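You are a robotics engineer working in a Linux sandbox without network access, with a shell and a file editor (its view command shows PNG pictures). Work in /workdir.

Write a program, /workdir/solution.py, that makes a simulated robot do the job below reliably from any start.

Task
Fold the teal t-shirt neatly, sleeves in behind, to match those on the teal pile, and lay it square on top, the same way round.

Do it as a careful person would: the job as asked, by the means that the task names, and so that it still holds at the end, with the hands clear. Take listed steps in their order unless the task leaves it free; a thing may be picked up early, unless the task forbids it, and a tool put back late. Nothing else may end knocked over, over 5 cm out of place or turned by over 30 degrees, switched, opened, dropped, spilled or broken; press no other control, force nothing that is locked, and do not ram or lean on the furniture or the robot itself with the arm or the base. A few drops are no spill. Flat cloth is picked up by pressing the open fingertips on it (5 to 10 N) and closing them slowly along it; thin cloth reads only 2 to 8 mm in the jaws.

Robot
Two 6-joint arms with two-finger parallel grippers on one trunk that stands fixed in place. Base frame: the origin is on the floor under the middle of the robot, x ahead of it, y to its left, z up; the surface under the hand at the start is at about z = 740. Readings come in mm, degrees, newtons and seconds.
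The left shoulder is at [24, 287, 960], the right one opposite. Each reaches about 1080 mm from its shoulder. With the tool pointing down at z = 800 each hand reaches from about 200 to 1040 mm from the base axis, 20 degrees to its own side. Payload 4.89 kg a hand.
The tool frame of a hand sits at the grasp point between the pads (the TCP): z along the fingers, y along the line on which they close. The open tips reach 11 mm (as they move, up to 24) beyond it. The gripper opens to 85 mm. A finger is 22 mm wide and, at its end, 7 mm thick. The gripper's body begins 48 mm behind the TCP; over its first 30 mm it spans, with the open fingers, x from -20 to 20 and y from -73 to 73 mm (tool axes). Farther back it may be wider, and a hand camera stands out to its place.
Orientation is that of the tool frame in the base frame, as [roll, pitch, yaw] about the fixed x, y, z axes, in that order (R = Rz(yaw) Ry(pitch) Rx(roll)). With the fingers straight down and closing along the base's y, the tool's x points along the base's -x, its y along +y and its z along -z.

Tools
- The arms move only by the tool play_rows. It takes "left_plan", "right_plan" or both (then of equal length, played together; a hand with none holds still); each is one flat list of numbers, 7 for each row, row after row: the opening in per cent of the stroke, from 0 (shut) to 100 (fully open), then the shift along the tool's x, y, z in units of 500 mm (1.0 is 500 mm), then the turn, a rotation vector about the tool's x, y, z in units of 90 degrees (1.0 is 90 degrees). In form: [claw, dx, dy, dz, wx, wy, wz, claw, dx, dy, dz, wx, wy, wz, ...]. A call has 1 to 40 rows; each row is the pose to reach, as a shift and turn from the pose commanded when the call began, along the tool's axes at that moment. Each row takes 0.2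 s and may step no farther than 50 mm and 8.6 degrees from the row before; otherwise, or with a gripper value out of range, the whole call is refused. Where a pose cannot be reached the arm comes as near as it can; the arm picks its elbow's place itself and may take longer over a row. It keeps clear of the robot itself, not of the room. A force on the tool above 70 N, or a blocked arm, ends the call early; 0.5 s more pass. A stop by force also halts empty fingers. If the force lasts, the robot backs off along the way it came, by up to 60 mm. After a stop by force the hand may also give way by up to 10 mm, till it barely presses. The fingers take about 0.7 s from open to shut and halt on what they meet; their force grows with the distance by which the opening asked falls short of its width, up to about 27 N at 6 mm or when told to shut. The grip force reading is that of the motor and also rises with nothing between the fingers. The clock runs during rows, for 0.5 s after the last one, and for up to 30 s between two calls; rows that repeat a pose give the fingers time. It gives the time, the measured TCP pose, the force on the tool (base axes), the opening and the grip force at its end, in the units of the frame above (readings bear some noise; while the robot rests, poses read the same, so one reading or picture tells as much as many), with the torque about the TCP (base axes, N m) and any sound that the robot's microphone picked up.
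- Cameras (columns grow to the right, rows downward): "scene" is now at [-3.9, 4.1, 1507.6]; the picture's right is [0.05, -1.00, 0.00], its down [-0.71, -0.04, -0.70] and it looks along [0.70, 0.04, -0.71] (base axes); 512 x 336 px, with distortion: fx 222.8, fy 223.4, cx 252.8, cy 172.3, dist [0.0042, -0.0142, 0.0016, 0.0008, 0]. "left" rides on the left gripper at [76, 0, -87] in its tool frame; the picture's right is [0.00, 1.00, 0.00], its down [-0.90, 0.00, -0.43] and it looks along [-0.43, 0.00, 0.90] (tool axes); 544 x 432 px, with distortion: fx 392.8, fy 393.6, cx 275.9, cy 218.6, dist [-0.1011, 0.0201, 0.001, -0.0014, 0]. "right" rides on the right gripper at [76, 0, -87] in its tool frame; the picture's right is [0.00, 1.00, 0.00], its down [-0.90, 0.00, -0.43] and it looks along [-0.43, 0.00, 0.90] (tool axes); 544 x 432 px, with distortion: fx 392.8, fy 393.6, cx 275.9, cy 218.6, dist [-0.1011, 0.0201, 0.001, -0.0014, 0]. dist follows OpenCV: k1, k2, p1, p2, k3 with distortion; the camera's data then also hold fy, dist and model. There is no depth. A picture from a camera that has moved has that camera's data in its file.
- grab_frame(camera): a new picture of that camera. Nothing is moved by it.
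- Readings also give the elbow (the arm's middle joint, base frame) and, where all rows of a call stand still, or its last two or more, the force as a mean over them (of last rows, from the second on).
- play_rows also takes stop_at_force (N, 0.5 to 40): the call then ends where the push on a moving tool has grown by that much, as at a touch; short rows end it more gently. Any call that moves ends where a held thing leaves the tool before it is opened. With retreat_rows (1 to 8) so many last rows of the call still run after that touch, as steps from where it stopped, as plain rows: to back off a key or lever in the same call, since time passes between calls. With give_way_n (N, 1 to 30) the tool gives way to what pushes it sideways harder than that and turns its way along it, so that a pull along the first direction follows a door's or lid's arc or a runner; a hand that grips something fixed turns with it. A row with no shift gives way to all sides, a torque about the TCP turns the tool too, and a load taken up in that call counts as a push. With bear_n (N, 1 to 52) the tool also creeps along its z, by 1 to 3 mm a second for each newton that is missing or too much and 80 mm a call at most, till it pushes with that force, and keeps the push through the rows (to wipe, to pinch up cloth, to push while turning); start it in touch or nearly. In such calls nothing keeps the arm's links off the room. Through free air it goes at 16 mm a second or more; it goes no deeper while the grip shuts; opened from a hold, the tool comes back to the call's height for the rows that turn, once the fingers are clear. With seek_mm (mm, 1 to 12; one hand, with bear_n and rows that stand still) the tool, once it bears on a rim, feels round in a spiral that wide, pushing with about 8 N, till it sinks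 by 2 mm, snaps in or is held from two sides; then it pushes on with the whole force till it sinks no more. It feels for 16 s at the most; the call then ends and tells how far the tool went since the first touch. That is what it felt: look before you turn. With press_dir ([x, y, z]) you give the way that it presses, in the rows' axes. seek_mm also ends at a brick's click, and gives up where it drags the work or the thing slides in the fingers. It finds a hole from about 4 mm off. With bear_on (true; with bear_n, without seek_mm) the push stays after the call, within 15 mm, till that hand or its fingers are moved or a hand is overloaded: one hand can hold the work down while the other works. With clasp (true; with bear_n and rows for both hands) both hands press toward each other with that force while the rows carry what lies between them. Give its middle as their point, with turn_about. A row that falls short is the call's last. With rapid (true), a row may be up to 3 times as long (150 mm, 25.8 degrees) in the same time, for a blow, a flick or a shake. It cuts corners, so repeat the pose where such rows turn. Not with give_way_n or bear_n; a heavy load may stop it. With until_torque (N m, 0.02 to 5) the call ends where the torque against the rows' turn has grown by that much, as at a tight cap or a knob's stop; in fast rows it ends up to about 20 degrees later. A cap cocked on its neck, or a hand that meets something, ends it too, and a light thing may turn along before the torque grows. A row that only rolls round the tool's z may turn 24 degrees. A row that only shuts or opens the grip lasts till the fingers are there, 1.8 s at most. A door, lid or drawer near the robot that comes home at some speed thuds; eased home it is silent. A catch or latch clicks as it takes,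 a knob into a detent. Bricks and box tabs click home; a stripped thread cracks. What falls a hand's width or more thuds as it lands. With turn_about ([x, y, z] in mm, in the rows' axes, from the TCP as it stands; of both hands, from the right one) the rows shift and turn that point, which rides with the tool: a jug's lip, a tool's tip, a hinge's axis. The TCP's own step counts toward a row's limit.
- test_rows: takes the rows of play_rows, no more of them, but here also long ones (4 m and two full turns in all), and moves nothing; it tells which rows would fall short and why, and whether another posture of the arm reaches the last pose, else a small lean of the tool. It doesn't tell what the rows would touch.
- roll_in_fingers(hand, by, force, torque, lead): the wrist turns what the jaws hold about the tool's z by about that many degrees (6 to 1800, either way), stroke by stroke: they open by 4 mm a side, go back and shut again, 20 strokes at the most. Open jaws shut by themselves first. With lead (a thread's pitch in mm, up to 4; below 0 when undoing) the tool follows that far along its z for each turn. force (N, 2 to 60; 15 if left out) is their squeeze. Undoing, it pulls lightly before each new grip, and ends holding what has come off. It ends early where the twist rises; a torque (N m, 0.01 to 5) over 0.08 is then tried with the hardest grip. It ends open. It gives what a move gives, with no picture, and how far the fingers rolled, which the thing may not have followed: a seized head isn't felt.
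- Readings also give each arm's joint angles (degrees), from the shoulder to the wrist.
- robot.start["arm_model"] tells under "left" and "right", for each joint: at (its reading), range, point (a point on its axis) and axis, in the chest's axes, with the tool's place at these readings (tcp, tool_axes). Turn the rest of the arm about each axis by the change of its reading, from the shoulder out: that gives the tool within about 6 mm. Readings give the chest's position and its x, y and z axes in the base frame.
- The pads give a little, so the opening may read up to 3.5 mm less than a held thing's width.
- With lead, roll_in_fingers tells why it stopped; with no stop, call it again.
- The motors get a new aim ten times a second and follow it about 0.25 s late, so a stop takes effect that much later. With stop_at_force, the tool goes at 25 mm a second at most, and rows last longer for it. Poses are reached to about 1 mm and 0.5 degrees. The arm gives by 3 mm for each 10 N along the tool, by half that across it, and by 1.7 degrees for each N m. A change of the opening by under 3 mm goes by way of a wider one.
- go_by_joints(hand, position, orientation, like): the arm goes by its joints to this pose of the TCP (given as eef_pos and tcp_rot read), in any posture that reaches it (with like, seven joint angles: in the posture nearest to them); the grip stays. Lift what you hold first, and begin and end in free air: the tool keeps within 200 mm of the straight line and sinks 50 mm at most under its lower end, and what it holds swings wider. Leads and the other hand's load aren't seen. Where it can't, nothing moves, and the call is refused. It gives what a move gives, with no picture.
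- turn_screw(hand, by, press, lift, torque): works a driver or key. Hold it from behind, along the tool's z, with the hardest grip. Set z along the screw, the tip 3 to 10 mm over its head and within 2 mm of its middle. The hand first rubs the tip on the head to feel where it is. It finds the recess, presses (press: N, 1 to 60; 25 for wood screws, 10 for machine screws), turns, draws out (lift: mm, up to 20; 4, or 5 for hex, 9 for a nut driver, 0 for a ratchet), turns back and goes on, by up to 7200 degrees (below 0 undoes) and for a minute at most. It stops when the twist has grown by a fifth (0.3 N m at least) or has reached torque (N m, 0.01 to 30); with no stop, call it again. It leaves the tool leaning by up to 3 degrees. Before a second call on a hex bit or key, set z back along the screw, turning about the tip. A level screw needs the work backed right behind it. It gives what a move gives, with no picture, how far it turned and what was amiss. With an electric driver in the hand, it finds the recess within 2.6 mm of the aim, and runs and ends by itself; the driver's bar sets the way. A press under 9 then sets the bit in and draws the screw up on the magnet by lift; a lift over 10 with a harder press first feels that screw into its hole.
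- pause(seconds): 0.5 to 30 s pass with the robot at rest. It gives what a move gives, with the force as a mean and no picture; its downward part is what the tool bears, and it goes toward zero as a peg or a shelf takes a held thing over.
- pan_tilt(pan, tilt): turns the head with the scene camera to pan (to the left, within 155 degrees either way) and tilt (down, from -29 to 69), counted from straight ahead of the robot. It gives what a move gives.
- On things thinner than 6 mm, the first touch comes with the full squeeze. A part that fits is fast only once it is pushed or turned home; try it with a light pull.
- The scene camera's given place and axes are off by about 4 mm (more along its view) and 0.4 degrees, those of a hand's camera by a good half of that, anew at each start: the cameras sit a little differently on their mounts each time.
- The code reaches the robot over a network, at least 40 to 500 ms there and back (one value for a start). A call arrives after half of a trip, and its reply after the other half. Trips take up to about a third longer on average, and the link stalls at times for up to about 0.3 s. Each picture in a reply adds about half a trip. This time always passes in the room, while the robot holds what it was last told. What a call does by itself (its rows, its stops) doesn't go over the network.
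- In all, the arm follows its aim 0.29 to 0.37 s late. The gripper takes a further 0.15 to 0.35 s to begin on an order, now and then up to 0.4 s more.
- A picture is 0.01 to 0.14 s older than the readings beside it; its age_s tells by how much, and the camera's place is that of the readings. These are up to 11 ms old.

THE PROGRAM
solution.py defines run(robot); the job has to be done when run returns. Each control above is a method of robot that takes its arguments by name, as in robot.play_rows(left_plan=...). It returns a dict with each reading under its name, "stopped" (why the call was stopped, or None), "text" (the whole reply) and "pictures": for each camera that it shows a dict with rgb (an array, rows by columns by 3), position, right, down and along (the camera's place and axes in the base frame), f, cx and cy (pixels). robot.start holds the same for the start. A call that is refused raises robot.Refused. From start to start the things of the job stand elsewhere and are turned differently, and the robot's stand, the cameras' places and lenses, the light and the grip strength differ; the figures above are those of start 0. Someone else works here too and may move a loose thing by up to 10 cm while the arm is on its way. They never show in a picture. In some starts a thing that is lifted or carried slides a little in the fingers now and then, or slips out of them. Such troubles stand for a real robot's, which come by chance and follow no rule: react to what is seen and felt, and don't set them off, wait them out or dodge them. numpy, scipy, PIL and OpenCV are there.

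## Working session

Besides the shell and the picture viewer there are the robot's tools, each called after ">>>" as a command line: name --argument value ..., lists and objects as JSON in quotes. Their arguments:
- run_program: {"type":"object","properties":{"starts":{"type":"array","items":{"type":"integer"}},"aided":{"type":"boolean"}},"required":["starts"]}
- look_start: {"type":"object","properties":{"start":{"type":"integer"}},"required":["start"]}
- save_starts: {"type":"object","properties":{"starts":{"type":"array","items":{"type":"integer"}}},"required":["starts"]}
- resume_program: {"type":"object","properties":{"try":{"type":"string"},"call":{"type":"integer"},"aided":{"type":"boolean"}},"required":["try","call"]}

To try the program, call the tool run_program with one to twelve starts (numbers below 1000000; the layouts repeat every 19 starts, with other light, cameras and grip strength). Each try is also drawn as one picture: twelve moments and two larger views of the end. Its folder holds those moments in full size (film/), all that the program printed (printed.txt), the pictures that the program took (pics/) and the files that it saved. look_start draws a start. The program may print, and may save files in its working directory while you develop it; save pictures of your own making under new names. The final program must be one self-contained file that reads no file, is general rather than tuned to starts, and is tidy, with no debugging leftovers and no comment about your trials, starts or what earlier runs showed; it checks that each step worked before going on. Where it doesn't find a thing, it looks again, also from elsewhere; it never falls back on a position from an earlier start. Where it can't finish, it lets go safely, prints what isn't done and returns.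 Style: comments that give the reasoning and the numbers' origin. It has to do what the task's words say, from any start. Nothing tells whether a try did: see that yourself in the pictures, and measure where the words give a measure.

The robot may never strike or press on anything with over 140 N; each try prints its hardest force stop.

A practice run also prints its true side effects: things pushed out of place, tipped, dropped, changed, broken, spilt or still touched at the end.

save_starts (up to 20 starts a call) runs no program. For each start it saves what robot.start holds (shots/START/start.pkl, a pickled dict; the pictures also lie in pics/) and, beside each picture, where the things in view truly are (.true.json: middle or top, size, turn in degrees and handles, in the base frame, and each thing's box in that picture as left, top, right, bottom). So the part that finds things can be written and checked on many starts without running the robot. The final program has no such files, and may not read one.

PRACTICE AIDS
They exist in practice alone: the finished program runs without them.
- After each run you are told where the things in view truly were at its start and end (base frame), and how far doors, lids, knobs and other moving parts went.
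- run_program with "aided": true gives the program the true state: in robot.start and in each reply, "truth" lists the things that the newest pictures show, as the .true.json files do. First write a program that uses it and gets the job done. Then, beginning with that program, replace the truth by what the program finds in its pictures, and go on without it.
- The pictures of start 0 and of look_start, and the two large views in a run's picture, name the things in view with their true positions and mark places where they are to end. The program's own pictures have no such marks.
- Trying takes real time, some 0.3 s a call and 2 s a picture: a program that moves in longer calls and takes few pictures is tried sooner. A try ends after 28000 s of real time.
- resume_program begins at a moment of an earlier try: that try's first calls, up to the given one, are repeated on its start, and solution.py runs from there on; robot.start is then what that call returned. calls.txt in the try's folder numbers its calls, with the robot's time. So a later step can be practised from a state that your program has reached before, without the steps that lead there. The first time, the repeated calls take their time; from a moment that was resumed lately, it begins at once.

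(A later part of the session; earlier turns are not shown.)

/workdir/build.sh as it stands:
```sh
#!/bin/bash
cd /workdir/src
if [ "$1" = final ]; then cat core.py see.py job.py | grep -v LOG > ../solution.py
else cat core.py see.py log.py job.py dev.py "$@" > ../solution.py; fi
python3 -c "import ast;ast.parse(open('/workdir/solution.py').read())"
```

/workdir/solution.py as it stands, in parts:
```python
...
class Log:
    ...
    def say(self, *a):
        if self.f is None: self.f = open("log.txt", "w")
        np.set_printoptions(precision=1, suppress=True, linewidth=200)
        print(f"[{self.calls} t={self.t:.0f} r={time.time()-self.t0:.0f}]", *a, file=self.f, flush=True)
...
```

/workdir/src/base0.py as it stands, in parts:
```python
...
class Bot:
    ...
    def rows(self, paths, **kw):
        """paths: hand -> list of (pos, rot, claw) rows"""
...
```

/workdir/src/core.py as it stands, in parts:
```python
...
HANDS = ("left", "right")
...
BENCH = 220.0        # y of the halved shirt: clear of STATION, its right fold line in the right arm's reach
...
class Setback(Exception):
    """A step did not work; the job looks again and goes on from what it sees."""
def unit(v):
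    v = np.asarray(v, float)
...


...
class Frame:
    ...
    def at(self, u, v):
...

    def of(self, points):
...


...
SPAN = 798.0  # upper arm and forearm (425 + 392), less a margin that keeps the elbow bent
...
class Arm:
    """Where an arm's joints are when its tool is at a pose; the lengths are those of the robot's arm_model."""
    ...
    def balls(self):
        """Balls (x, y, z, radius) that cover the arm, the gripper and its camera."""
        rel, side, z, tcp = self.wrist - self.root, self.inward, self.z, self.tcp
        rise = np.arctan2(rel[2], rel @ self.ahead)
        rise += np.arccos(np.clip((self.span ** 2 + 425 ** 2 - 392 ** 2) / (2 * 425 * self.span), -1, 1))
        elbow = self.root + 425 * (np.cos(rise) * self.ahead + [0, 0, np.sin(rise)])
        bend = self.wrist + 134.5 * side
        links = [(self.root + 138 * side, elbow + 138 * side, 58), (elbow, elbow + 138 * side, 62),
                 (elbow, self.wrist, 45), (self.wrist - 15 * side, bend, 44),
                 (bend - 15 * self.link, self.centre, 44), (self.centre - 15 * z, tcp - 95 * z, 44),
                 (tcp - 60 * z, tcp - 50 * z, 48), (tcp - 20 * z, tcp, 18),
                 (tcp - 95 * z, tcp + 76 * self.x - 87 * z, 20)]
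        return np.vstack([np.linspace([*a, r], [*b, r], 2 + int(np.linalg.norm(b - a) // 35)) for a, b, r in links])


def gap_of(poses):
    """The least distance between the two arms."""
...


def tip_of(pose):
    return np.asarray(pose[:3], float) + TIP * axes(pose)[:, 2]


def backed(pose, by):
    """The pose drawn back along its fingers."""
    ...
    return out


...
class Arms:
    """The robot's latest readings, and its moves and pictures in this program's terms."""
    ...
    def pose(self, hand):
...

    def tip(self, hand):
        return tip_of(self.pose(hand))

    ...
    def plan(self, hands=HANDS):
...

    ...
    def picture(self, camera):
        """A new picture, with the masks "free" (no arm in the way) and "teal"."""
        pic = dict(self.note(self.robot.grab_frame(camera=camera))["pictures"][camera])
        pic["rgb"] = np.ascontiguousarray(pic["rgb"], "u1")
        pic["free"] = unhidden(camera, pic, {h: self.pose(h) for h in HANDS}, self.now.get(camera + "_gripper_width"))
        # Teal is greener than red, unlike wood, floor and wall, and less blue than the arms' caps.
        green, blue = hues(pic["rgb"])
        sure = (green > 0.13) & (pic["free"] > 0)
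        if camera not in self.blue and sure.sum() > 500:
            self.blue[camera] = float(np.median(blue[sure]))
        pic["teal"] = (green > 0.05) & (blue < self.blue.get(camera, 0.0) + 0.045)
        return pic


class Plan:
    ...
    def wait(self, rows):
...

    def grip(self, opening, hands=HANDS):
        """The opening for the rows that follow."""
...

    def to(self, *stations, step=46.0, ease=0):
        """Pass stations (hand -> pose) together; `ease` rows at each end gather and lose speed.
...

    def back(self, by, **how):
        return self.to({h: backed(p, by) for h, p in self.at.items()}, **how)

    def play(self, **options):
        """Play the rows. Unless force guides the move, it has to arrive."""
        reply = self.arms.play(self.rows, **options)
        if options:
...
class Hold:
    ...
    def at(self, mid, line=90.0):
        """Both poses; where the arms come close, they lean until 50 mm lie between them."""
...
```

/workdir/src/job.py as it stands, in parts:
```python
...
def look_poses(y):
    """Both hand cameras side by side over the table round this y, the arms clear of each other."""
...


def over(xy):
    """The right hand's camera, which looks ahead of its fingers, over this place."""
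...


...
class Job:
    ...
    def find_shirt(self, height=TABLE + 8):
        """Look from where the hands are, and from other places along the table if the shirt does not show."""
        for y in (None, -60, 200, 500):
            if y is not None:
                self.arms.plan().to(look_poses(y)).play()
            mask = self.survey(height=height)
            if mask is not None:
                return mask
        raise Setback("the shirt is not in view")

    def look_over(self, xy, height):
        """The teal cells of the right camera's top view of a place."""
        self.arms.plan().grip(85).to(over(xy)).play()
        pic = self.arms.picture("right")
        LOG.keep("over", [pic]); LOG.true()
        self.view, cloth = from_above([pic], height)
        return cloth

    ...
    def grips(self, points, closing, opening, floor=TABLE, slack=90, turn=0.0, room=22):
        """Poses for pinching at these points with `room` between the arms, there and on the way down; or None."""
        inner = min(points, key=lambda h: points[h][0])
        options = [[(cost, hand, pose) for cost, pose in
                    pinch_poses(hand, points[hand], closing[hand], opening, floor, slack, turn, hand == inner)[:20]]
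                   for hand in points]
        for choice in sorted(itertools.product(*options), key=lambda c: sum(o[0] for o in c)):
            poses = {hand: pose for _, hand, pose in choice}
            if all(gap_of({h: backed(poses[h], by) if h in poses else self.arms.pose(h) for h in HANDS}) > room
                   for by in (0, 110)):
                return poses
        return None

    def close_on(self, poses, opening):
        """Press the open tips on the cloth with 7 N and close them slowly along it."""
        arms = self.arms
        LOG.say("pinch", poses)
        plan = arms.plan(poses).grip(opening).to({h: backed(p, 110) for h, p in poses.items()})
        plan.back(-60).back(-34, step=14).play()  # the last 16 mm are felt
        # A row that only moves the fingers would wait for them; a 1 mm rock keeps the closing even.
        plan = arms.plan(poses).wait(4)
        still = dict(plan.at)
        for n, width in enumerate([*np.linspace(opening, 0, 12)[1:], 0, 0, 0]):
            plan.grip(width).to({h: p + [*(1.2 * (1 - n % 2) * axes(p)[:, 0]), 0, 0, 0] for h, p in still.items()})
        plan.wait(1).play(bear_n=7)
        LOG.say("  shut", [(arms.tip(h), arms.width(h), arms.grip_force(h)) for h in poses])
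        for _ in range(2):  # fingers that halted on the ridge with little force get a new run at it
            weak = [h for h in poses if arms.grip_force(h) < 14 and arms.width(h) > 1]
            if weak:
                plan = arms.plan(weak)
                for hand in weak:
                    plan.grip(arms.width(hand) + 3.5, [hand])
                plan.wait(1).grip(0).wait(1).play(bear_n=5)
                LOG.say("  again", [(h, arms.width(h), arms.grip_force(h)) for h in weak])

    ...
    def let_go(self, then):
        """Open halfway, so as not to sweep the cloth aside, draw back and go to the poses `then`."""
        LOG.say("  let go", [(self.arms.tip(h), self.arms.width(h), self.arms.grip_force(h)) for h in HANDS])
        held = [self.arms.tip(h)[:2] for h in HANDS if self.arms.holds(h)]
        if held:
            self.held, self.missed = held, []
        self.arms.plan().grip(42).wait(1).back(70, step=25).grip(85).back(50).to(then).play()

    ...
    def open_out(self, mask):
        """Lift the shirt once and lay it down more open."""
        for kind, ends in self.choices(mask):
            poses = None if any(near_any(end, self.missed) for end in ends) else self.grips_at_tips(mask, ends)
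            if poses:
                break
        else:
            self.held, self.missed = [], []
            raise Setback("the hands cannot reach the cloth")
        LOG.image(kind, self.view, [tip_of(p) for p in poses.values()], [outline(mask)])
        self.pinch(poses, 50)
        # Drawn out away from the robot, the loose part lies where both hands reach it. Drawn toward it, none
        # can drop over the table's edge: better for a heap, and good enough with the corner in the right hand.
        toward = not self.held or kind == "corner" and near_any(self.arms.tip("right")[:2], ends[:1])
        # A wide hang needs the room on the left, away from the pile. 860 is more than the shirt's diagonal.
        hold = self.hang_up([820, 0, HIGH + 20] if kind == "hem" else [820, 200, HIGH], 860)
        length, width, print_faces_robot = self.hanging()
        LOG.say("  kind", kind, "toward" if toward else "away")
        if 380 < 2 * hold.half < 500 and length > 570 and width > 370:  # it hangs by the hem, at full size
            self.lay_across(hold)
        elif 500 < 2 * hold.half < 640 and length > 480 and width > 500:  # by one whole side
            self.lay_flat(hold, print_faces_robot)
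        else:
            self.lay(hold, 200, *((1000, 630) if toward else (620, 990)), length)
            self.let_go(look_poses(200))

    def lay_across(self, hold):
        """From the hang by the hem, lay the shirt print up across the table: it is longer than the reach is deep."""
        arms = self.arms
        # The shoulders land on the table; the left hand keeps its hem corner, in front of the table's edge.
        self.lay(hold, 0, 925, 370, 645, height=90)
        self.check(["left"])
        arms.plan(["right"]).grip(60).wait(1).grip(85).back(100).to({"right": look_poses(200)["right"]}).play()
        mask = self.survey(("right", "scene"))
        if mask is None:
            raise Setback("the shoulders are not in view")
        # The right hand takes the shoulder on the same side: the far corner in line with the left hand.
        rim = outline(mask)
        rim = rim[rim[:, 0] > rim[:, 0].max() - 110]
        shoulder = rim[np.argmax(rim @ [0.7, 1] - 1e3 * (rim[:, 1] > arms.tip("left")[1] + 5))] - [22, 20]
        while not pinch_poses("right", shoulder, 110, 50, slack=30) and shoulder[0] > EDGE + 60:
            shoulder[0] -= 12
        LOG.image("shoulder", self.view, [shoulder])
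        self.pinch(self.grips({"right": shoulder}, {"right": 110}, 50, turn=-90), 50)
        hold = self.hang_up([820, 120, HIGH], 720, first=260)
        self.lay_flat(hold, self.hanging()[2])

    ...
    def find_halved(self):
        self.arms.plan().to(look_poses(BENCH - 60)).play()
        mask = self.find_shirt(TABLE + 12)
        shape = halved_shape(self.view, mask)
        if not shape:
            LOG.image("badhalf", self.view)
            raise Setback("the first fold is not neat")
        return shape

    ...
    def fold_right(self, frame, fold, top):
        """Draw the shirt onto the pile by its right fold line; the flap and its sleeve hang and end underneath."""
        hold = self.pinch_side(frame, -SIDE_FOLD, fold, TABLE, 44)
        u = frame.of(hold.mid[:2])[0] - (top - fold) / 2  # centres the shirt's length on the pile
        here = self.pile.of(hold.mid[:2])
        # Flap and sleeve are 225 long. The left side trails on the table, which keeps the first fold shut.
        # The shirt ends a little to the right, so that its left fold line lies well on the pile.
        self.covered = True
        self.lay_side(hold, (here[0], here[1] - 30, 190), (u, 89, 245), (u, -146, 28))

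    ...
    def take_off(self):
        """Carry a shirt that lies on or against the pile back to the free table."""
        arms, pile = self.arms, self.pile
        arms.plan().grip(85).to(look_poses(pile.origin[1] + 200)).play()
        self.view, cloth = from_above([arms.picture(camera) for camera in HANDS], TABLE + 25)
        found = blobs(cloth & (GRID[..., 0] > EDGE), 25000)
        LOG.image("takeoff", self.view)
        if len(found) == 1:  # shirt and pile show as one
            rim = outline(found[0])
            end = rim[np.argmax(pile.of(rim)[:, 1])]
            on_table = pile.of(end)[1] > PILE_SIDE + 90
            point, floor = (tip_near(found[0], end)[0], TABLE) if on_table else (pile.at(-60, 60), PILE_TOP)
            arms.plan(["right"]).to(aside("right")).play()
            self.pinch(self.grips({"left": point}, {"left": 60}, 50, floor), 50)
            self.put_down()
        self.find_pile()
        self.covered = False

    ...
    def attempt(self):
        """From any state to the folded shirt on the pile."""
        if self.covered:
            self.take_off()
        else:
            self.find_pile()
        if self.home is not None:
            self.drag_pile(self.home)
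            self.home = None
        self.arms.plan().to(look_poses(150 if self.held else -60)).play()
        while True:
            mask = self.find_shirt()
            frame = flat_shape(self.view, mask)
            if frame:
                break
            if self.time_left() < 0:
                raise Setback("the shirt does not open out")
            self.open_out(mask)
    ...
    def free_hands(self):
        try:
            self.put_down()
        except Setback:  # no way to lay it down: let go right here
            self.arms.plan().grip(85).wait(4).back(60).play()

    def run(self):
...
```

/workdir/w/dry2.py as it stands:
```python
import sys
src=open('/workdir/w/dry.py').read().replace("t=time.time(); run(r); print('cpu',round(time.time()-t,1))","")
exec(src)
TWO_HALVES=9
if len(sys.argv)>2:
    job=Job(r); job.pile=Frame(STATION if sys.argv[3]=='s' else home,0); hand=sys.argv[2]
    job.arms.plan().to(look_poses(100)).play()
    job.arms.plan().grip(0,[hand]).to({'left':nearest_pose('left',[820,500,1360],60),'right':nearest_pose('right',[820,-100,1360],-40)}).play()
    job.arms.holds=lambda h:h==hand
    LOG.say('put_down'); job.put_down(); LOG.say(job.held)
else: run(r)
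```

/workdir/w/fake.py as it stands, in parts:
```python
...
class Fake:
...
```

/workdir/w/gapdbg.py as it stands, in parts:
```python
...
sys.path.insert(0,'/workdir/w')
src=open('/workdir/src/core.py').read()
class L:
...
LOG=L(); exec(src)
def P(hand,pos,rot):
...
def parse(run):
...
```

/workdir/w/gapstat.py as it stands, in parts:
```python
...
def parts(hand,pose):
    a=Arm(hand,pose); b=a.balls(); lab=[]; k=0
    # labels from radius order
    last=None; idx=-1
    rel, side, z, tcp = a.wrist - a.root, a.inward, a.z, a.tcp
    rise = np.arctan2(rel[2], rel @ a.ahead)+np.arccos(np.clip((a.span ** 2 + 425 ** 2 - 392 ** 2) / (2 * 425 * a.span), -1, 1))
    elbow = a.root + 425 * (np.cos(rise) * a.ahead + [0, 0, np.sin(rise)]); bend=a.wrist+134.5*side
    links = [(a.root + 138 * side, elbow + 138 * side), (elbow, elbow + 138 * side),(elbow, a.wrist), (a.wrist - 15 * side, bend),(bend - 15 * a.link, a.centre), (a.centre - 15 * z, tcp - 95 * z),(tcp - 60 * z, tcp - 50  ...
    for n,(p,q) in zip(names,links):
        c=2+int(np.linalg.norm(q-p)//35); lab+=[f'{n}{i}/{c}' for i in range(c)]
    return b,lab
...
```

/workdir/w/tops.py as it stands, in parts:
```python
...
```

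```bash
cd /workdir; mkdir -p old/v015; cp src/{core,see,job}.py old/v015/; python3 - <<'E'
import re
def sub(f,a,b,n=1):
    s=open(f).read(); assert s.count(a)>=1,(f,a); 
    if n==1: assert s.count(a)==1,(f,a,s.count(a))
    open(f,'w').write(s.replace(a,b))
C,J='src/core.py','src/job.py'
sub(C,"(elbow, elbow + 138 * side, 62)","(elbow, elbow + 172 * side, 62)")
sub(C,'''def tip_of(pose):''','''def route(start, goal):
    """Stations that keep the arms 10 mm apart on the way to a goal: both at once, else one after the other; or None."""
    end = {**start, **goal}
    for stations in ([end], *([{**start, hand: goal[hand]}, end] for hand in goal)):
        if all(gap_of({h: a[h] + t * (b[h] - a[h]) for h in HANDS}) > 10
               for a, b in zip([start, *stations], stations) for t in np.linspace(0, 1, 17)[1:]):
            return stations
    return None


def tip_of(pose):''')
sub(C,'''    def tip(self, hand):
        return tip_of''','''    def poses(self):
        return {hand: self.pose(hand) for hand in HANDS}

    def tip(self, hand):
        return tip_of''')
sub(C,"{h: self.pose(h) for h in HANDS}, self.now","self.poses(), self.now")
sub(C,'''    def back(self, by, **how):
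        return self.to({h: backed(p, by) for h, p in self.at.items()}, **how)

    def play(self, **options):
        """Play the rows. Unless force guides the move, it has to arrive."""
        reply =''','''    def go(self, goal):
        """Cross free air to the goal (hand -> pose) by a way on which the arms pass each other."""
        return self.to(*(route({**self.arms.poses(), **self.at}, goal) or [goal]))

    def back(self, by, **how):
        return self.to({h: backed(p, by) for h, p in self.at.items()}, **how)

    def part(self):
        """Raise the hands in small steps, each the way that leaves most room between the arms."""
        steps = [np.r_[30 * unit([x, y, 0.7]), 0, 0, 0] for x in (-1, 0, 1) for y in (-1, 0, 1)]
        for hand in HANDS * 6:
            places = [self.at[hand] + step for step in steps if Arm(hand, self.at[hand] + step).span < SPAN]
            self.to({hand: max([self.at[hand], *places], key=lambda pose: gap_of({**self.at, hand: pose}))})
        return self

    def play(self, **options):
        """Play the rows, unless the arms would meet. Where no force guides the move, it has to arrive."""
        now = self.arms.poses()
        gaps = [gap_of({**now, **{h: pose for h, (pose, _) in zip(self.rows, row)}})
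                for row in zip(*self.rows.values())]
        if min(gaps) < 25: LOG.say("  gap", round(min(gaps)))
        if min(gaps) < min(3, gap_of(now) - 3):
            raise Setback("the arms would meet")
        reply =''')
sub(J,"self.arms.plan().to(look_poses(y)).play()","self.arms.plan().go(look_poses(y)).play()")
sub(J,".grip(85).to(over(xy))",".grip(85).go(over(xy))")
sub(J,"grip(opening).to({h: backed(p, 110)","grip(opening).go({h: backed(p, 110)")
sub(J,".back(50).to(then)",".back(50).go(then)")
sub(J,'''        for choice in sorted(itertools.product(*options), key=lambda c: sum(o[0] for o in c)):
            poses = {hand: pose for _, hand, pose in choice}
            if all(gap_of({h: backed(poses[h], by) if h in poses else self.arms.pose(h) for h in HANDS}) > room
                   for by in (0, 110)):
                return poses
''','''        now = self.arms.poses()
        for choice in sorted(itertools.product(*options), key=lambda c: sum(o[0] for o in c)):
            poses = {hand: pose for _, hand, pose in choice}
            above = {hand: backed(pose, 110) for hand, pose in poses.items()}
            if min(gap_of({**now, **poses}), gap_of({**now, **above})) > room and route(now, above):
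                return poses
''')
sub(J,'''with `room` between the arms, there and on the way down; or None."""''','''with `room` between the arms and a clear way there; or None."""''')
sub(J,'''        except Setback:  # no way to lay it down: let go right here
            self.arms.plan().grip(85).wait(4).back(60).play()
''','''        except Setback:  # no way to lay it down: let go right here, and take hold elsewhere next time
            self.missed += [self.arms.tip(h)[:2] for h in HANDS]
            self.arms.plan().grip(85).wait(4).part().play()
''')
sub(J,'''        if 380 < 2 * hold.half < 500 and length > 570 and width > 370:  # it hangs by the hem, at full size
            self.lay_across(hold)
        elif 500 < 2 * hold.half < 640 and length > 480 and width > 500:  # by one whole side''','''        if 360 < 2 * hold.half < 500 and length > 530 and width > 320:  # it hangs by the hem, perhaps gathered
            self.lay_across(hold, length)
        elif 500 < 2 * hold.half < 640 and length > 450 and width > 500:  # by one whole side''')
sub(J,"def lay_across(self, hold):","def lay_across(self, hold, length):")
sub(J,"925, 370, 645, height=90","925, 370, length, height=90")
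sub(J,'''        u = frame.of(hold.mid[:2])[0] - (top - fold) / 2  # centres the shirt's length on the pile
''','''        # Centre the shirt's length on the pile; it creeps some 8 mm toward its collar as the sides are laid.
        u = frame.of(hold.mid[:2])[0] - (top - fold) / 2 - 8
''')
sub(J,".to(look_poses(pile.origin[1] + 200))",".go(look_poses(pile.origin[1] + 200))")
sub(J,"self.arms.plan().to(look_poses(150 if","self.arms.plan().go(look_poses(150 if")
sub(J,"self.arms.plan().to(look_poses(BENCH - 60))","self.arms.plan().go(look_poses(BENCH - 60))")
E
./build.sh; cat > w/parttest.py <<'E'
import sys; sys.path.insert(0,'/workdir/w')
from gapdbg import parse
from fake import Fake
import os,time; os.makedirs('/tmp/pt_start1',exist_ok=True); os.chdir('/tmp/pt_start1')
exec(open('/workdir/solution.py').read())
for run,n0,n1,goal in (('015_start61',41,49,{'left':[588.8,-37.8,760.2,36.7,0,0],'right':[974.9,-74.1,762.8,149.,30.8,-18.6]}),('015_start66',99,107,{'left':[996.7,580.2,762.7,-118.5,9.6,17.6],'right':[707.3,302.5,762.9,6.6,23.8,2.8]})):
    R=parse('/workdir/runs/'+run)
    r=Fake(None); r.s.update({k:v for k,v in R[n1].items() if k!='text'}); a=Arms(r); a.now=dict(r.s)
    print('gap',gap_of(a.poses())); p=a.plan().grip(85).wait(4).part()
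    print([round(gap_of({h:p.rows[h][i][0] for h in HANDS})) for i in range(len(p.rows['left']))],p.at); p.play()
    print('route',len(route(a.poses(),look_poses(150)) or []),len(route(a.poses(),over([850,-480])) or []))
    r.s.update({k:v for k,v in R[n0].items() if k!='text'}); a.now=dict(r.s)
    g={h:backed(np.array(v,float),110) for h,v in goal.items()}; t=time.time(); print(gap_of(g),route(a.poses(),g),time.time()-t)
E
python3 w/parttest.py; for k in 0 1 2 3; do python3 w/dry.py $k; grep -E '!!|SETBACK|Trace| gap [0-9-]' /tmp/dry_start$k/log.txt | cut -c1-150; done
```

```text
gap -9.635989706974343
[-10, -10, -10, -10, 17, 41, 68, 92, 119, 143, 170, 185, 205, 219, 236, 250] {'left': array([ 5.08241362e+02,  1.60235595e+02,  1.05214492e+03,  2.97018326e+01,
       -8.62461638e-02,  7.56675043e-01]), 'right': array([ 904.12345503, -161.00082529, 1022.74057771,  126.42000054,
         27.17957501,  -15.19369735])}
route 1 1
27.58008798919289 [{'left': array([ 665.3,  389. , 1260.6,   -0.2,    0. ,    0.2]), 'right': array([919.6, -40.7, 851.8, 149. ,  30.8, -18.6])}, {'left': array([588.8, -37.8, 870.2,  36.7,   0. ,   0. ]), 'right': array([919.6, -40.7, 851.8, 149. ,  30.8, -18.6])}] 0.03492474555969238
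gap 13.48109752353217
[13, 13, 13, 13, 49, 63, 95, 110, 139, 155, 162, 178, 189, 202, 218, 232] {'left': array([ 825.7,  573.1, 1063.4, -116.6,    9.2,   17.4]), 'right': array([724.4, 168. , 986.4,   6.6,  23.8,   2.6])}
route 1 1
-0.7030924418721582 None 0.03881049156188965
cpu 2.3
[42 t=155 r=2]    !! 7 gap/span/roll/low/wall/lean [ 28. 777.  30. 760. 167.  12.]
[43 t=158 r=2]    !! 19 gap/span/roll/low/wall/lean [ 30. 770.  29. 760. 174.  12.]
[44 t=162 r=2]    !! 16 gap/span/roll/low/wall/lean [ 37. 778.  37. 770.  61.  15.]
[48 t=176 r=2]    !! 16 gap/span/roll/low/wall/lean [ 40. 797.  36. 796.  48.   0.]
[51 t=186 r=2]   gap 23
[51 t=186 r=2]    !! 7 gap/span/roll/low/wall/lean [ 23. 778.  36. 796.  84.   0.]
[52 t=188 r=2]   gap 22
[52 t=188 r=2]    !! 19 gap/span/roll/low/wall/lean [ 22. 752.  36. 796.  87.   0.]
[53 t=193 r=2]    !! 12 gap/span/roll/low/wall/lean [ 27. 785.  46. 803. -10.  18.]
cpu 2.3
[27 t=102 r=1]    !! 17 gap/span/roll/low/wall/lean [ 28. 784.  30. 758. 206.  24.]
[42 t=157 r=2]    !! 7 gap/span/roll/low/wall/lean [ 33. 768.  26. 761. 270.  16.]
[43 t=159 r=2]    !! 19 gap/span/roll/low/wall/lean [ 32. 766.  26. 760. 279.  16.]
[44 t=164 r=2]    !! 16 gap/span/roll/low/wall/lean [ 37. 781.  32. 770. 161.  15.]
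[48 t=178 r=2]    !! 16 gap/span/roll/low/wall/lean [ 47. 804.  30. 796. 148.   0.]
[51 t=188 r=2]    !! 7 gap/span/roll/low/wall/lean [ 26. 785.  30. 796. 184.   0.]
[52 t=190 r=2]   gap 25
[52 t=190 r=2]    !! 19 gap/span/roll/low/wall/lean [ 25. 759.  30. 796. 187.   0.]
[53 t=195 r=2]    !! 12 gap/span/roll/low/wall/lean [ 31. 773.  42. 803.  87.  18.]
cpu 2.3
[27 t=101 r=1]    !! 17 gap/span/roll/low/wall/lean [ 28. 791.  29. 758. 108.  24.]
[42 t=155 r=2]   gap 23
[42 t=155 r=2]    !! 7 gap/span/roll/low/wall/lean [ 23. 762.  25. 761. 161.  20.]
[43 t=157 r=2]   gap 22
[43 t=157 r=2]    !! 19 gap/span/roll/low/wall/lean [ 22. 762.  25. 760. 172.  20.]
[44 t=161 r=2]    !! 16 gap/span/roll/low/wall/lean [ 27. 782.  29. 770.  50.  19.]
[48 t=175 r=2]    !! 16 gap/span/roll/low/wall/lean [ 52. 806.  27. 796.  38.   0.]
[51 t=185 r=2]    !! 7 gap/span/roll/low/wall/lean [ 29. 789.  27. 796.  74.   0.]
[52 t=188 r=2]    !! 19 gap/span/roll/low/wall/lean [ 28. 765.  27. 796.  76.   0.]
[53 t=192 r=2]    !! 12 gap/span/roll/low/wall/lean [ 34. 777.  39. 803. -24.  15.]
cpu 2.4
[42 t=155 r=2]    !! 7 gap/span/roll/low/wall/lean [ 28. 777.  30. 760. 167.  12.]
[43 t=157 r=2]    !! 19 gap/span/roll/low/wall/lean [ 30. 770.  29. 760. 174.  12.]
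[44 t=162 r=2]    !! 16 gap/span/roll/low/wall/lean [ 37. 778.  37. 770.  61.  15.]
[48 t=176 r=2]    !! 16 gap/span/roll/low/wall/lean [ 40. 797.  36. 796.  48.   0.]
[51 t=186 r=2]   gap 23
[51 t=186 r=2]    !! 7 gap/span/roll/low/wall/lean [ 23. 778.  36. 796.  84.   0.]
[52 t=188 r=2]   gap 22
[52 t=188 r=2]    !! 19 gap/span/roll/low/wall/lean [ 22. 752.  36. 796.  87.   0.]
[53 t=193 r=2]    !! 12 gap/span/roll/low/wall/lean [ 27. 785.  46. 803. -10.  18.]
```

```bash
cd /workdir; python3 - <<'E'
def sub(f,a,b):
    s=open(f).read(); assert s.count(a)==1,(f,a,s.count(a)); open(f,'w').write(s.replace(a,b))
C,J='src/core.py','src/job.py'
sub(C,'''        """Raise the hands in small steps, each the way that leaves most room between the arms."""''','''        """Where the arms are close, raise the hands in small steps, each the way that parts them most."""''')
sub(C,'''        for hand in HANDS * 6:
''','''        for hand in HANDS * 6:
            if gap_of(self.at) > 90:
                break
''')
sub(J,".wait(4).part().play()",".wait(4).part().back(60).play()")
sub(C,"elbow + 172 * side","elbow + 184 * side")
E
sed -i 's/(elbow, elbow + 138 \* side),(elbow/(elbow, elbow + 184 * side),(elbow/' w/gapstat.py; ./build.sh; python3 w/gapstat.py; python3 w/parttest.py | cut -c1-150
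cat > w/pinchgap.py <<'E'
import sys; sys.path.insert(0,'/workdir/w')
from gapdbg import *
array=np.array
for run in sorted(glob.glob('/workdir/runs/01[3-9]_start*')):
    R=parse(run); out=[]
    for l in open(run+'/log.txt'):
        m=re.match(r'\[(\d+) .*?\] pinch (\{.*\})',l)
        if not m: continue
        n=int(m[1]); g=eval(m[2]); cur={}
        for k in range(1,n+1):
            for h in HANDS:
                if h+'_eef_pos' in R.get(k,{}): cur[h]=P(h,R[k][h+'_eef_pos'],R[k][h+'_tcp_rot'])
        ab={h:backed(p,110) for h,p in g.items()}; r=route(cur,ab); gg=min(gap_of({**cur,**g}),gap_of({**cur,**ab}))
        if gg<24 or not r or len(r)>1: out.append((n,list(g),round(gg),r and len(r)))
    if out: print(run[-11:],out)
E
python3 w/pinchgap.py
```

```text
(-3, 'w33/6', 'w20/5', '015_start61', 45, 'MEET')
(-5, 'w34/6', 'w20/5', '015_start61', 46, 'MEET')
(-4, 'w34/6', 'w20/5', '015_start61', 47, 'MEET')
(-9, 'w34/6', 'w20/5', '015_start61', 48, 'MEET')
(-10, 'w34/6', 'w20/5', '015_start61', 49, 'MEET')
(-2, 'elbow6/7', 'w30/6', '015_start66', 103, 'MEET')
(4, 'elbow6/7', 'w30/6', '015_start66', 104, 'MEET')
(6, 'elbow6/7', 'w30/6', '015_start66', 105, 'MEET')
(3, 'elbow6/7', 'w30/6', '015_start66', 106, 'MEET')
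(9, 'elbow6/7', 'w30/6', '015_start66', 107, 'MEET')
('w1', 'w2') 3 [35, 36, 39]
('w2', 'w2') 47 [21, 23, 23, 23, 23, 46, 47, 48, 48, 48, 48, 49, 49, 49]
('elbow', 'w2') 47 [-3, 20, 21, 31, 32, 33, 33, 37, 38, 40, 40, 40, 41, 42]
('w3', 'elbow') 2 [54, 54]
('elbow', 'w3') 7 [43, 43, 45, 46, 48, 49, 50]
('fore', 'w3') 3 [45, 45, 46]
('w3', 'w2') 100 [24, 28, 29, 30, 30, 32, 32, 33, 33, 33, 34, 34, 34, 35]
('w2', 'elbow') 19 [23, 24, 26, 28, 29, 30, 30, 31, 32, 32, 32, 35, 36, 36]
gap -9.635989706974343
[-10, -10, -10, -10, 17, 41, 68, 92] {'left': array([ 5.65276545e+02,  7.86234550e+01,  9.95016419e+02,  2.97018326e+01,
       -8.62461638e-02,  7.56675043e-01]), 'right': array([904.12345503, -73.82345503, 961.71641852, 126.42000054,
        27.17957501, -15.19369735])}
route 1 1
27.58008798919289 [{'left': array([ 665.3,  389. , 1260.6,   -0.2,    0. ,    0.2]), 'right': array([919.6, -40.7, 851.8, 149. ,  30.8, -18.6])}, {'le
gap 8.646332187878016
[9, 9, 9, 9, 45, 58, 91] {'left': array([ 907.3,  516.1, 1006.3, -116.6,    9.2,   17.4]), 'right': array([667.4, 274.2, 912.1,   6.6,  23.8,   2.6])}
route 1 1
-7.818574172632665 None 0.04296445846557617
013_start46 [(70, ['left', 'right'], 23, 1)]
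013_start47 [(69, ['left', 'right'], 23, 1)]
014_start48 [(70, ['left', 'right'], 22, 1)]
014_start55 [(71, ['left', 'right'], 23, 1)]
014_start57 [(70, ['left', 'right'], 22, 1)]
015_start61 [(44, ['left', 'right'], 28, 2)]
015_start62 [(84, ['left', 'right'], 23, 1)]
015_start64 [(68, ['left', 'right'], 22, 1)]
015_start65 [(98, ['right'], 21, 1)]
015_start66 [(102, ['left', 'right'], -8, None)]
```

```bash
cd /workdir; printf '\nPATIENCE = 430.0\n' > src/short.py; ./build.sh short.py; python3 w/dry.py 1; tail -2 /tmp/dry_start1/log.txt; for k in 0 1; do for h in left right; do python3 w/dry2.py $k $h s 2>&1 | tail -1; done; done; grep -E "SETBACK|Trace|Error" /tmp/dry_start*/log.txt | cut -c1-160; cp solution.py w/sol_016.py
```

```text
cpu 2.4
[62 t=224 r=3]       1 gap/span/roll/low/wall/lean [ 430.  756.   25.  902. -117.    0.]
[63 t=225 r=3] end
/tmp/dry_start7/log.txt:[32 t=126 r=2] SETBACK FORCED reject of the half
/tmp/dry_start7/log.txt:[38 t=149 r=2] Traceback (most recent call last):
/tmp/dry_start7/log.txt:IndexError: list index out of range
/tmp/dry_start9/log.txt:[57 t=205 r=2] SETBACK FORCED reject of the top
/tmp/dry_start9/log.txt:[67 t=228 r=2] Traceback (most recent call last):
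/tmp/dry_start9/log.txt:IndexError: pop from empty list
```

>>> run_program --starts '[72,73,74,75,76,77,78,79,80,81,82,83]'

```text
start 72: the program ran to its end; ended at 270 s after 101 calls; force stops 0; side effects: none; picture: runs/016_start72/film.png
truly, at the start (base frame, mm): teal t-shirt middle [806.0, -31.0, 761.0], its own corners (two of the hem, then the upper outer ends) [[724.0, -196.0, 742.0], [774.0, -230.0, 742.0], [890.0, -12.0, 786.0], [765.0, -94.0, 767.0]], the middle of its top edge [755.0, 135.0, 767.0], 24% lying open; folded teal t-shirt middle [864.0, -470.0, 769.0], turned -93.0 degrees; folded teal t-shirt middle [881.0, -482.0, 749.0], turned -95.0 degrees
truly, at the end (base frame, mm): teal t-shirt middle [837.0, -475.0, 794.0], its own corners (two of the hem, then the upper outer ends) [[982.0, -463.0, 781.0], [959.0, -531.0, 781.0], [910.0, -468.0, 785.0], [894.0, -487.0, 798.0]], the middle of its top edge [1029.0, -455.0, 781.0], 30% lying open

start 73: the program ran to its end; ended at 241 s after 96 calls; force stops 0; side effects: none; picture: runs/016_start73/film.png
truly, at the start (base frame, mm): teal t-shirt middle [767.0, -61.0, 761.0], its own corners (two of the hem, then the upper outer ends) [[673.0, -219.0, 742.0], [720.0, -257.0, 742.0], [852.0, -48.0, 786.0], [721.0, -121.0, 767.0]], the middle of its top edge [729.0, 109.0, 767.0], 24% lying open; folded teal t-shirt middle [795.0, -537.0, 769.0], turned -90.0 degrees; folded teal t-shirt middle [813.0, -545.0, 749.0], turned -92.0 degrees
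truly, at the end (base frame, mm): teal t-shirt middle [783.0, -565.0, 793.0], its own corners (two of the hem, then the upper outer ends) [[740.0, -438.0, 781.0], [930.0, -627.0, 781.0], [808.0, -564.0, 791.0], [866.0, -565.0, 786.0]], the middle of its top edge [976.0, -554.0, 781.0], 30% lying open

start 74: the program ran to its end; ended at 393 s after 153 calls; force stops 0; side effects: none; picture: runs/016_start74/film.png
truly, at the start (base frame, mm): teal t-shirt middle [869.0, -128.0, 761.0], its own corners (two of the hem, then the upper outer ends) [[741.0, -260.0, 742.0], [778.0, -308.0, 742.0], [954.0, -135.0, 786.0], [810.0, -175.0, 767.0]], the middle of its top edge [871.0, 47.0, 767.0], 24% lying open; folded teal t-shirt middle [799.0, -585.0, 769.0], turned -88.0 degrees
truly, at the end (base frame, mm): teal t-shirt middle [796.0, -594.0, 792.0], its own corners (two of the hem, then the upper outer ends) [[940.0, -558.0, 781.0], [929.0, -649.0, 792.0], [830.0, -574.0, 781.0], [862.0, -607.0, 782.0]], the middle of its top edge [963.0, -578.0, 784.0], 29% lying open
Starting over: the left hand fell short.
Starting over: the left hand fell short.
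Starting over: the left hand fell short.
Starting over: the left hand fell short.

start 75: the program ran to its end; ended at 244 s after 101 calls; force stops 0; side effects: none; picture: runs/016_start75/film.png
truly, at the start (base frame, mm): teal t-shirt middle [863.0, -32.0, 761.0], its own corners (two of the hem, then the upper outer ends) [[751.0, -179.0, 742.0], [794.0, -222.0, 742.0], [949.0, -29.0, 786.0], [811.0, -86.0, 767.0]], the middle of its top edge [845.0, 141.0, 767.0], 24% lying open; folded teal t-shirt middle [831.0, -481.0, 769.0], turned -88.0 degrees; folded teal t-shirt middle [849.0, -487.0, 749.0], turned -91.0 degrees
truly, at the end (base frame, mm): teal t-shirt middle [807.0, -508.0, 794.0], its own corners (two of the hem, then the upper outer ends) [[754.0, -395.0, 781.0], [937.0, -572.0, 795.0], [893.0, -508.0, 792.0], [866.0, -369.0, 802.0]], the middle of its top edge [1002.0, -500.0, 784.0], 31% lying open

start 76: the program ran to its end; ended at 233 s after 94 calls; force stops 0; side effects: none; picture: runs/016_start76/film.png
truly, at the start (base frame, mm): teal t-shirt middle [858.0, -53.0, 761.0], its own corners (two of the hem, then the upper outer ends) [[750.0, -203.0, 742.0], [793.0, -244.0, 742.0], [943.0, -48.0, 786.0], [806.0, -109.0, 767.0]], the middle of its top edge [834.0, 120.0, 767.0], 24% lying open; folded teal t-shirt middle [861.0, -474.0, 769.0], turned -93.0 degrees; folded teal t-shirt middle [878.0, -487.0, 749.0], turned -96.0 degrees
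truly, at the end (base frame, mm): teal t-shirt middle [829.0, -483.0, 790.0], its own corners (two of the hem, then the upper outer ends) [[974.0, -441.0, 781.0], [944.0, -584.0, 781.0], [863.0, -478.0, 784.0], [893.0, -508.0, 783.0]], the middle of its top edge [1019.0, -501.0, 781.0], 31% lying open

start 77: the program ran to its end; ended at 248 s after 98 calls; force stops 0; side effects: none; picture: runs/016_start77/film.png
truly, at the start (base frame, mm): teal t-shirt middle [810.0, -39.0, 761.0], its own corners (two of the hem, then the upper outer ends) [[691.0, -181.0, 742.0], [732.0, -225.0, 742.0], [895.0, -40.0, 786.0], [755.0, -91.0, 767.0]], the middle of its top edge [799.0, 135.0, 767.0], 24% lying open; folded teal t-shirt middle [862.0, -488.0, 769.0], turned -88.0 degrees; folded teal t-shirt middle [880.0, -494.0, 749.0], turned -91.0 degrees
truly, at the end (base frame, mm): teal t-shirt middle [832.0, -493.0, 793.0], its own corners (two of the hem, then the upper outer ends) [[965.0, -482.0, 781.0], [977.0, -545.0, 781.0], [899.0, -467.0, 780.0], [846.0, -493.0, 783.0]], the middle of its top edge [1019.0, -456.0, 781.0], 30% lying open

start 78: the program ran to its end; ended at 270 s after 95 calls; force stops 0; side effects: none; picture: runs/016_start78/film.png
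truly, at the start (base frame, mm): teal t-shirt middle [799.0, -152.0, 761.0], its own corners (two of the hem, then the upper outer ends) [[705.0, -310.0, 742.0], [752.0, -348.0, 742.0], [884.0, -139.0, 786.0], [753.0, -212.0, 767.0]], the middle of its top edge [761.0, 18.0, 767.0], 24% lying open; folded teal t-shirt middle [815.0, -584.0, 769.0], turned -91.0 degrees; folded teal t-shirt middle [832.0, -593.0, 749.0], turned -93.0 degrees
truly, at the end (base frame, mm): teal t-shirt middle [801.0, -585.0, 791.0], its own corners (two of the hem, then the upper outer ends) [[946.0, -567.0, 781.0], [934.0, -662.0, 780.0], [852.0, -577.0, 788.0], [844.0, -559.0, 780.0]], the middle of its top edge [983.0, -568.0, 781.0], 29% lying open

start 79: the program ran to its end; ended at 273 s after 97 calls; force stops 0; side effects: none; picture: runs/016_start79/film.png
truly, at the start (base frame, mm): teal t-shirt middle [801.0, -94.0, 761.0], its own corners (two of the hem, then the upper outer ends) [[637.0, -180.0, 742.0], [658.0, -237.0, 742.0], [879.0, -128.0, 786.0], [730.0, -121.0, 767.0]], the middle of its top edge [857.0, 71.0, 767.0], 24% lying open
truly, at the end (base frame, mm): teal t-shirt middle [788.0, -545.0, 792.0], its own corners (two of the hem, then the upper outer ends) [[931.0, -473.0, 781.0], [867.0, -619.0, 808.0], [887.0, -569.0, 783.0], [800.0, -554.0, 780.0]], the middle of its top edge [965.0, -496.0, 781.0], 30% lying open

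start 80: the program ran to its end; ended at 241 s after 95 calls; force stops 0; side effects: none; picture: runs/016_start80/film.png
truly, at the start (base frame, mm): teal t-shirt middle [797.0, -16.0, 761.0], its own corners (two of the hem, then the upper outer ends) [[712.0, -180.0, 742.0], [761.0, -215.0, 742.0], [881.0, 1.0, 786.0], [755.0, -79.0, 767.0]], the middle of its top edge [749.0, 151.0, 767.0], 24% lying open
truly, at the end (base frame, mm): teal t-shirt middle [849.0, -507.0, 790.0], its own corners (two of the hem, then the upper outer ends) [[964.0, -446.0, 781.0], [984.0, -632.0, 784.0], [926.0, -500.0, 780.0], [897.0, -522.0, 786.0]], the middle of its top edge [1040.0, -478.0, 781.0], 33% lying open

start 81: the program ran to its end; ended at 244 s after 95 calls; force stops 0; side effects: none; picture: runs/016_start81/film.png
truly, at the start (base frame, mm): teal t-shirt middle [837.0, -22.0, 761.0], its own corners (two of the hem, then the upper outer ends) [[675.0, -111.0, 742.0], [697.0, -167.0, 742.0], [916.0, -54.0, 786.0], [767.0, -50.0, 767.0]], the middle of its top edge [890.0, 144.0, 767.0], 24% lying open; folded teal t-shirt middle [799.0, -488.0, 769.0], turned -90.0 degrees; folded teal t-shirt middle [817.0, -496.0, 749.0], turned -92.0 degrees
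truly, at the end (base frame, mm): teal t-shirt middle [795.0, -502.0, 792.0], its own corners (two of the hem, then the upper outer ends) [[936.0, -465.0, 781.0], [892.0, -605.0, 787.0], [838.0, -487.0, 780.0], [878.0, -489.0, 780.0]], the middle of its top edge [970.0, -504.0, 785.0], 30% lying open

start 82: the program ran to its end; ended at 250 s after 101 calls; force stops 0; side effects: none; picture: runs/016_start82/film.png
truly, at the start (base frame, mm): teal t-shirt middle [831.0, -27.0, 761.0], its own corners (two of the hem, then the upper outer ends) [[738.0, -186.0, 742.0], [785.0, -223.0, 742.0], [915.0, -13.0, 786.0], [785.0, -87.0, 767.0]], the middle of its top edge [791.0, 143.0, 767.0], 24% lying open; folded teal t-shirt middle [819.0, -488.0, 769.0], turned -89.0 degrees; folded teal t-shirt middle [837.0, -496.0, 749.0], turned -92.0 degrees
truly, at the end (base frame, mm): teal t-shirt middle [805.0, -494.0, 790.0], its own corners (two of the hem, then the upper outer ends) [[976.0, -423.0, 781.0], [923.0, -523.0, 781.0], [879.0, -474.0, 780.0], [825.0, -519.0, 784.0]], the middle of its top edge [986.0, -458.0, 781.0], 29% lying open

start 83: the program ran to its end; ended at 266 s after 94 calls; force stops 0; side effects: none; picture: runs/016_start83/film.png
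truly, at the start (base frame, mm): teal t-shirt middle [792.0, -7.0, 761.0], its own corners (two of the hem, then the upper outer ends) [[641.0, -113.0, 742.0], [669.0, -167.0, 742.0], [875.0, -30.0, 786.0], [726.0, -43.0, 767.0]], the middle of its top edge [826.0, 164.0, 767.0], 24% lying open; folded teal t-shirt middle [824.0, -484.0, 769.0], turned -88.0 degrees; folded teal t-shirt middle [842.0, -489.0, 749.0], turned -90.0 degrees
truly, at the end (base frame, mm): teal t-shirt middle [799.0, -505.0, 792.0], its own corners (two of the hem, then the upper outer ends) [[928.0, -467.0, 781.0], [953.0, -585.0, 785.0], [857.0, -521.0, 792.0], [802.0, -490.0, 780.0]], the middle of its top edge [992.0, -447.0, 781.0], 31% lying open
```

```bash
cd /workdir; python3 w/tops.py 016 72,73,74,75,76,77,78,79,80,81,82,83 -1 4 1.15; for d in runs/016_start*; do echo -n "${d:5} "; grep -E "  top|half \[|thin|SETBACK|pushed" $d/log.txt | sed -E 's/\[[0-9]+ t=[0-9]+ r=[0-9]+\]//' | tr -d "'{}" | tr '\n' '|' | tr -s ' '; echo; done | cut -c1-420
```

```text
016_start72  half [712.8 210.8] 0.0 105.0 244.0 2.0 461.0| half [712.8 210.8] 1.0 105.0 243.0 3.0 459.0| top [-71.7 -31.1] left: 4043, right: 0, end: 0| top [-68.2 14.6] left: 0, right: 0, end: 0| pushed [ 842.1 -480.3] [ 866.8 -474.5]| pushed [ 868.6 -476.3] [ 866.8 -474.5]|
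016_start73  half [705.2 225. ] 3.0 102.0 237.0 5.0 454.0| half [705.4 224.9] 2.0 102.0 237.0 5.0 452.0| top [-54.8 -24.2] left: 12393, right: 0, end: 0| thin right 29| top [-47.9 6.5] left: 0, right: 0, end: 0| pushed [ 797.6 -546.3] [ 796.2 -537.9]|
016_start74  SETBACK the left hand fell short| SETBACK the left hand fell short| SETBACK the left hand fell short| SETBACK the left hand fell short| half [709.5 221. ] 2.0 103.0 231.0 2.0 478.0| half [709.7 221.9] 1.0 103.0 228.0 2.0 480.0| thin right 23| top [-59.1 -37.4] left: 8993, right: 0, end: 0| thin right 27| top [-58.4 10.3] left: 0, right: 0, end: 0| pushed [ 805.6 -588.3] [ 799.8 -584.3]|
016_start75  half [711.5 223.4] -0.0 113.0 243.0 5.0 453.0| half [711.6 224.4] 1.0 114.0 238.0 5.0 451.0| top [-71.2 -30.8] left: 0, right: 0, end: 0| thin right 22| top [-69.8 -2.2] left: 0, right: 0, end: 0| pushed [ 827. -494.4] [ 829.5 -484.5]|
016_start76  half [716.3 205.1] 0.0 112.0 240.0 3.0 454.0| half [716.3 205.2] 0.0 112.0 240.0 3.0 453.0| top [-69.4 -36.6] left: 2162, right: 0, end: 0| top [-68.8 4.5] left: 0, right: 0, end: 0| pushed [ 839.5 -480.5] [ 856.8 -478.9]|
016_start77  half [707. 228.1] 0.0 102.0 245.0 2.0 457.0| half [707.4 228.4] 0.0 103.0 242.0 2.0 458.0| top [-77.7 -36.5] left: 16362, right: 0, end: 0| thin right 25| top [-70.9 15.7] left: 0, right: 0, end: 0| pushed [ 848.5 -490.2] [ 857.3 -489.3]|
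016_start78  half [711. 219.9] -0.0 106.0 236.0 3.0 475.0| half [711.2 220.1] 1.0 107.0 234.0 2.0 474.0| top [-61.1 -33.5] left: 16868, right: 0, end: 0| top [-58.3 13.8] left: 0, right: 0, end: 0| pushed [ 811.4 -587.4] [ 813.6 -584.7]|
016_start79  half [711. 228.1] -0.0 105.0 236.0 2.0 467.0| half [711.2 228.1] -1.0 105.0 235.0 2.0 469.0| top [-71.2 -36.2] left: 9231, right: 0, end: 0| thin right 30| top [-67.4 7.1] left: 0, right: 0, end: 0| pushed [ 802.7 -532.7] [ 797.5 -526.9]|
016_start80  half [739.5 203.9] -1.0 123.0 226.0 3.0 455.0| half [739.5 203.7] -1.0 124.0 226.0 3.0 456.0| top [-64.3 -26.9] left: 10037, right: 0, end: 0| top [-59.6 2.1] left: 0, right: 0, end: 0| pushed [ 872.1 -490. ] [ 890.1 -482.6]|
016_start81  half [713.4 210.1] 3.0 109.0 235.0 4.0 461.0| half [713.5 210. ] 2.0 108.0 234.0 4.0 463.0| top [-58.5 -17.6] left: 10781, right: 0, end: 0| thin right 27| top [-52.1 10.4] left: 0, right: 0, end: 0| pushed [ 799.8 -493.7] [ 799.5 -488.5]|
016_start82  half [717. 222.5] -1.0 107.0 234.0 2.0 456.0| half [717. 222.5] -0.0 107.0 235.0 2.0 456.0| thin right 34| top [-68. -34.4] left: 6718, right: 0, end: 0| top [-66.5 11.4] left: 0, right: 0, end: 0| pushed [ 820.3 -493.5] [ 819.5 -488.9]|
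016_start83  half [703.7 208.3] -2.0 110.0 243.0 2.0 452.0| half [703.9 208.2] -3.0 111.0 243.0 1.0 449.0| top [-77.2 -41.4] left: 14118, right: 0, end: 0| top [-71.2 9.1] left: 0, right: 0, end: 0| pushed [ 827.6 -496.2] [ 825.1 -488.9]|
```

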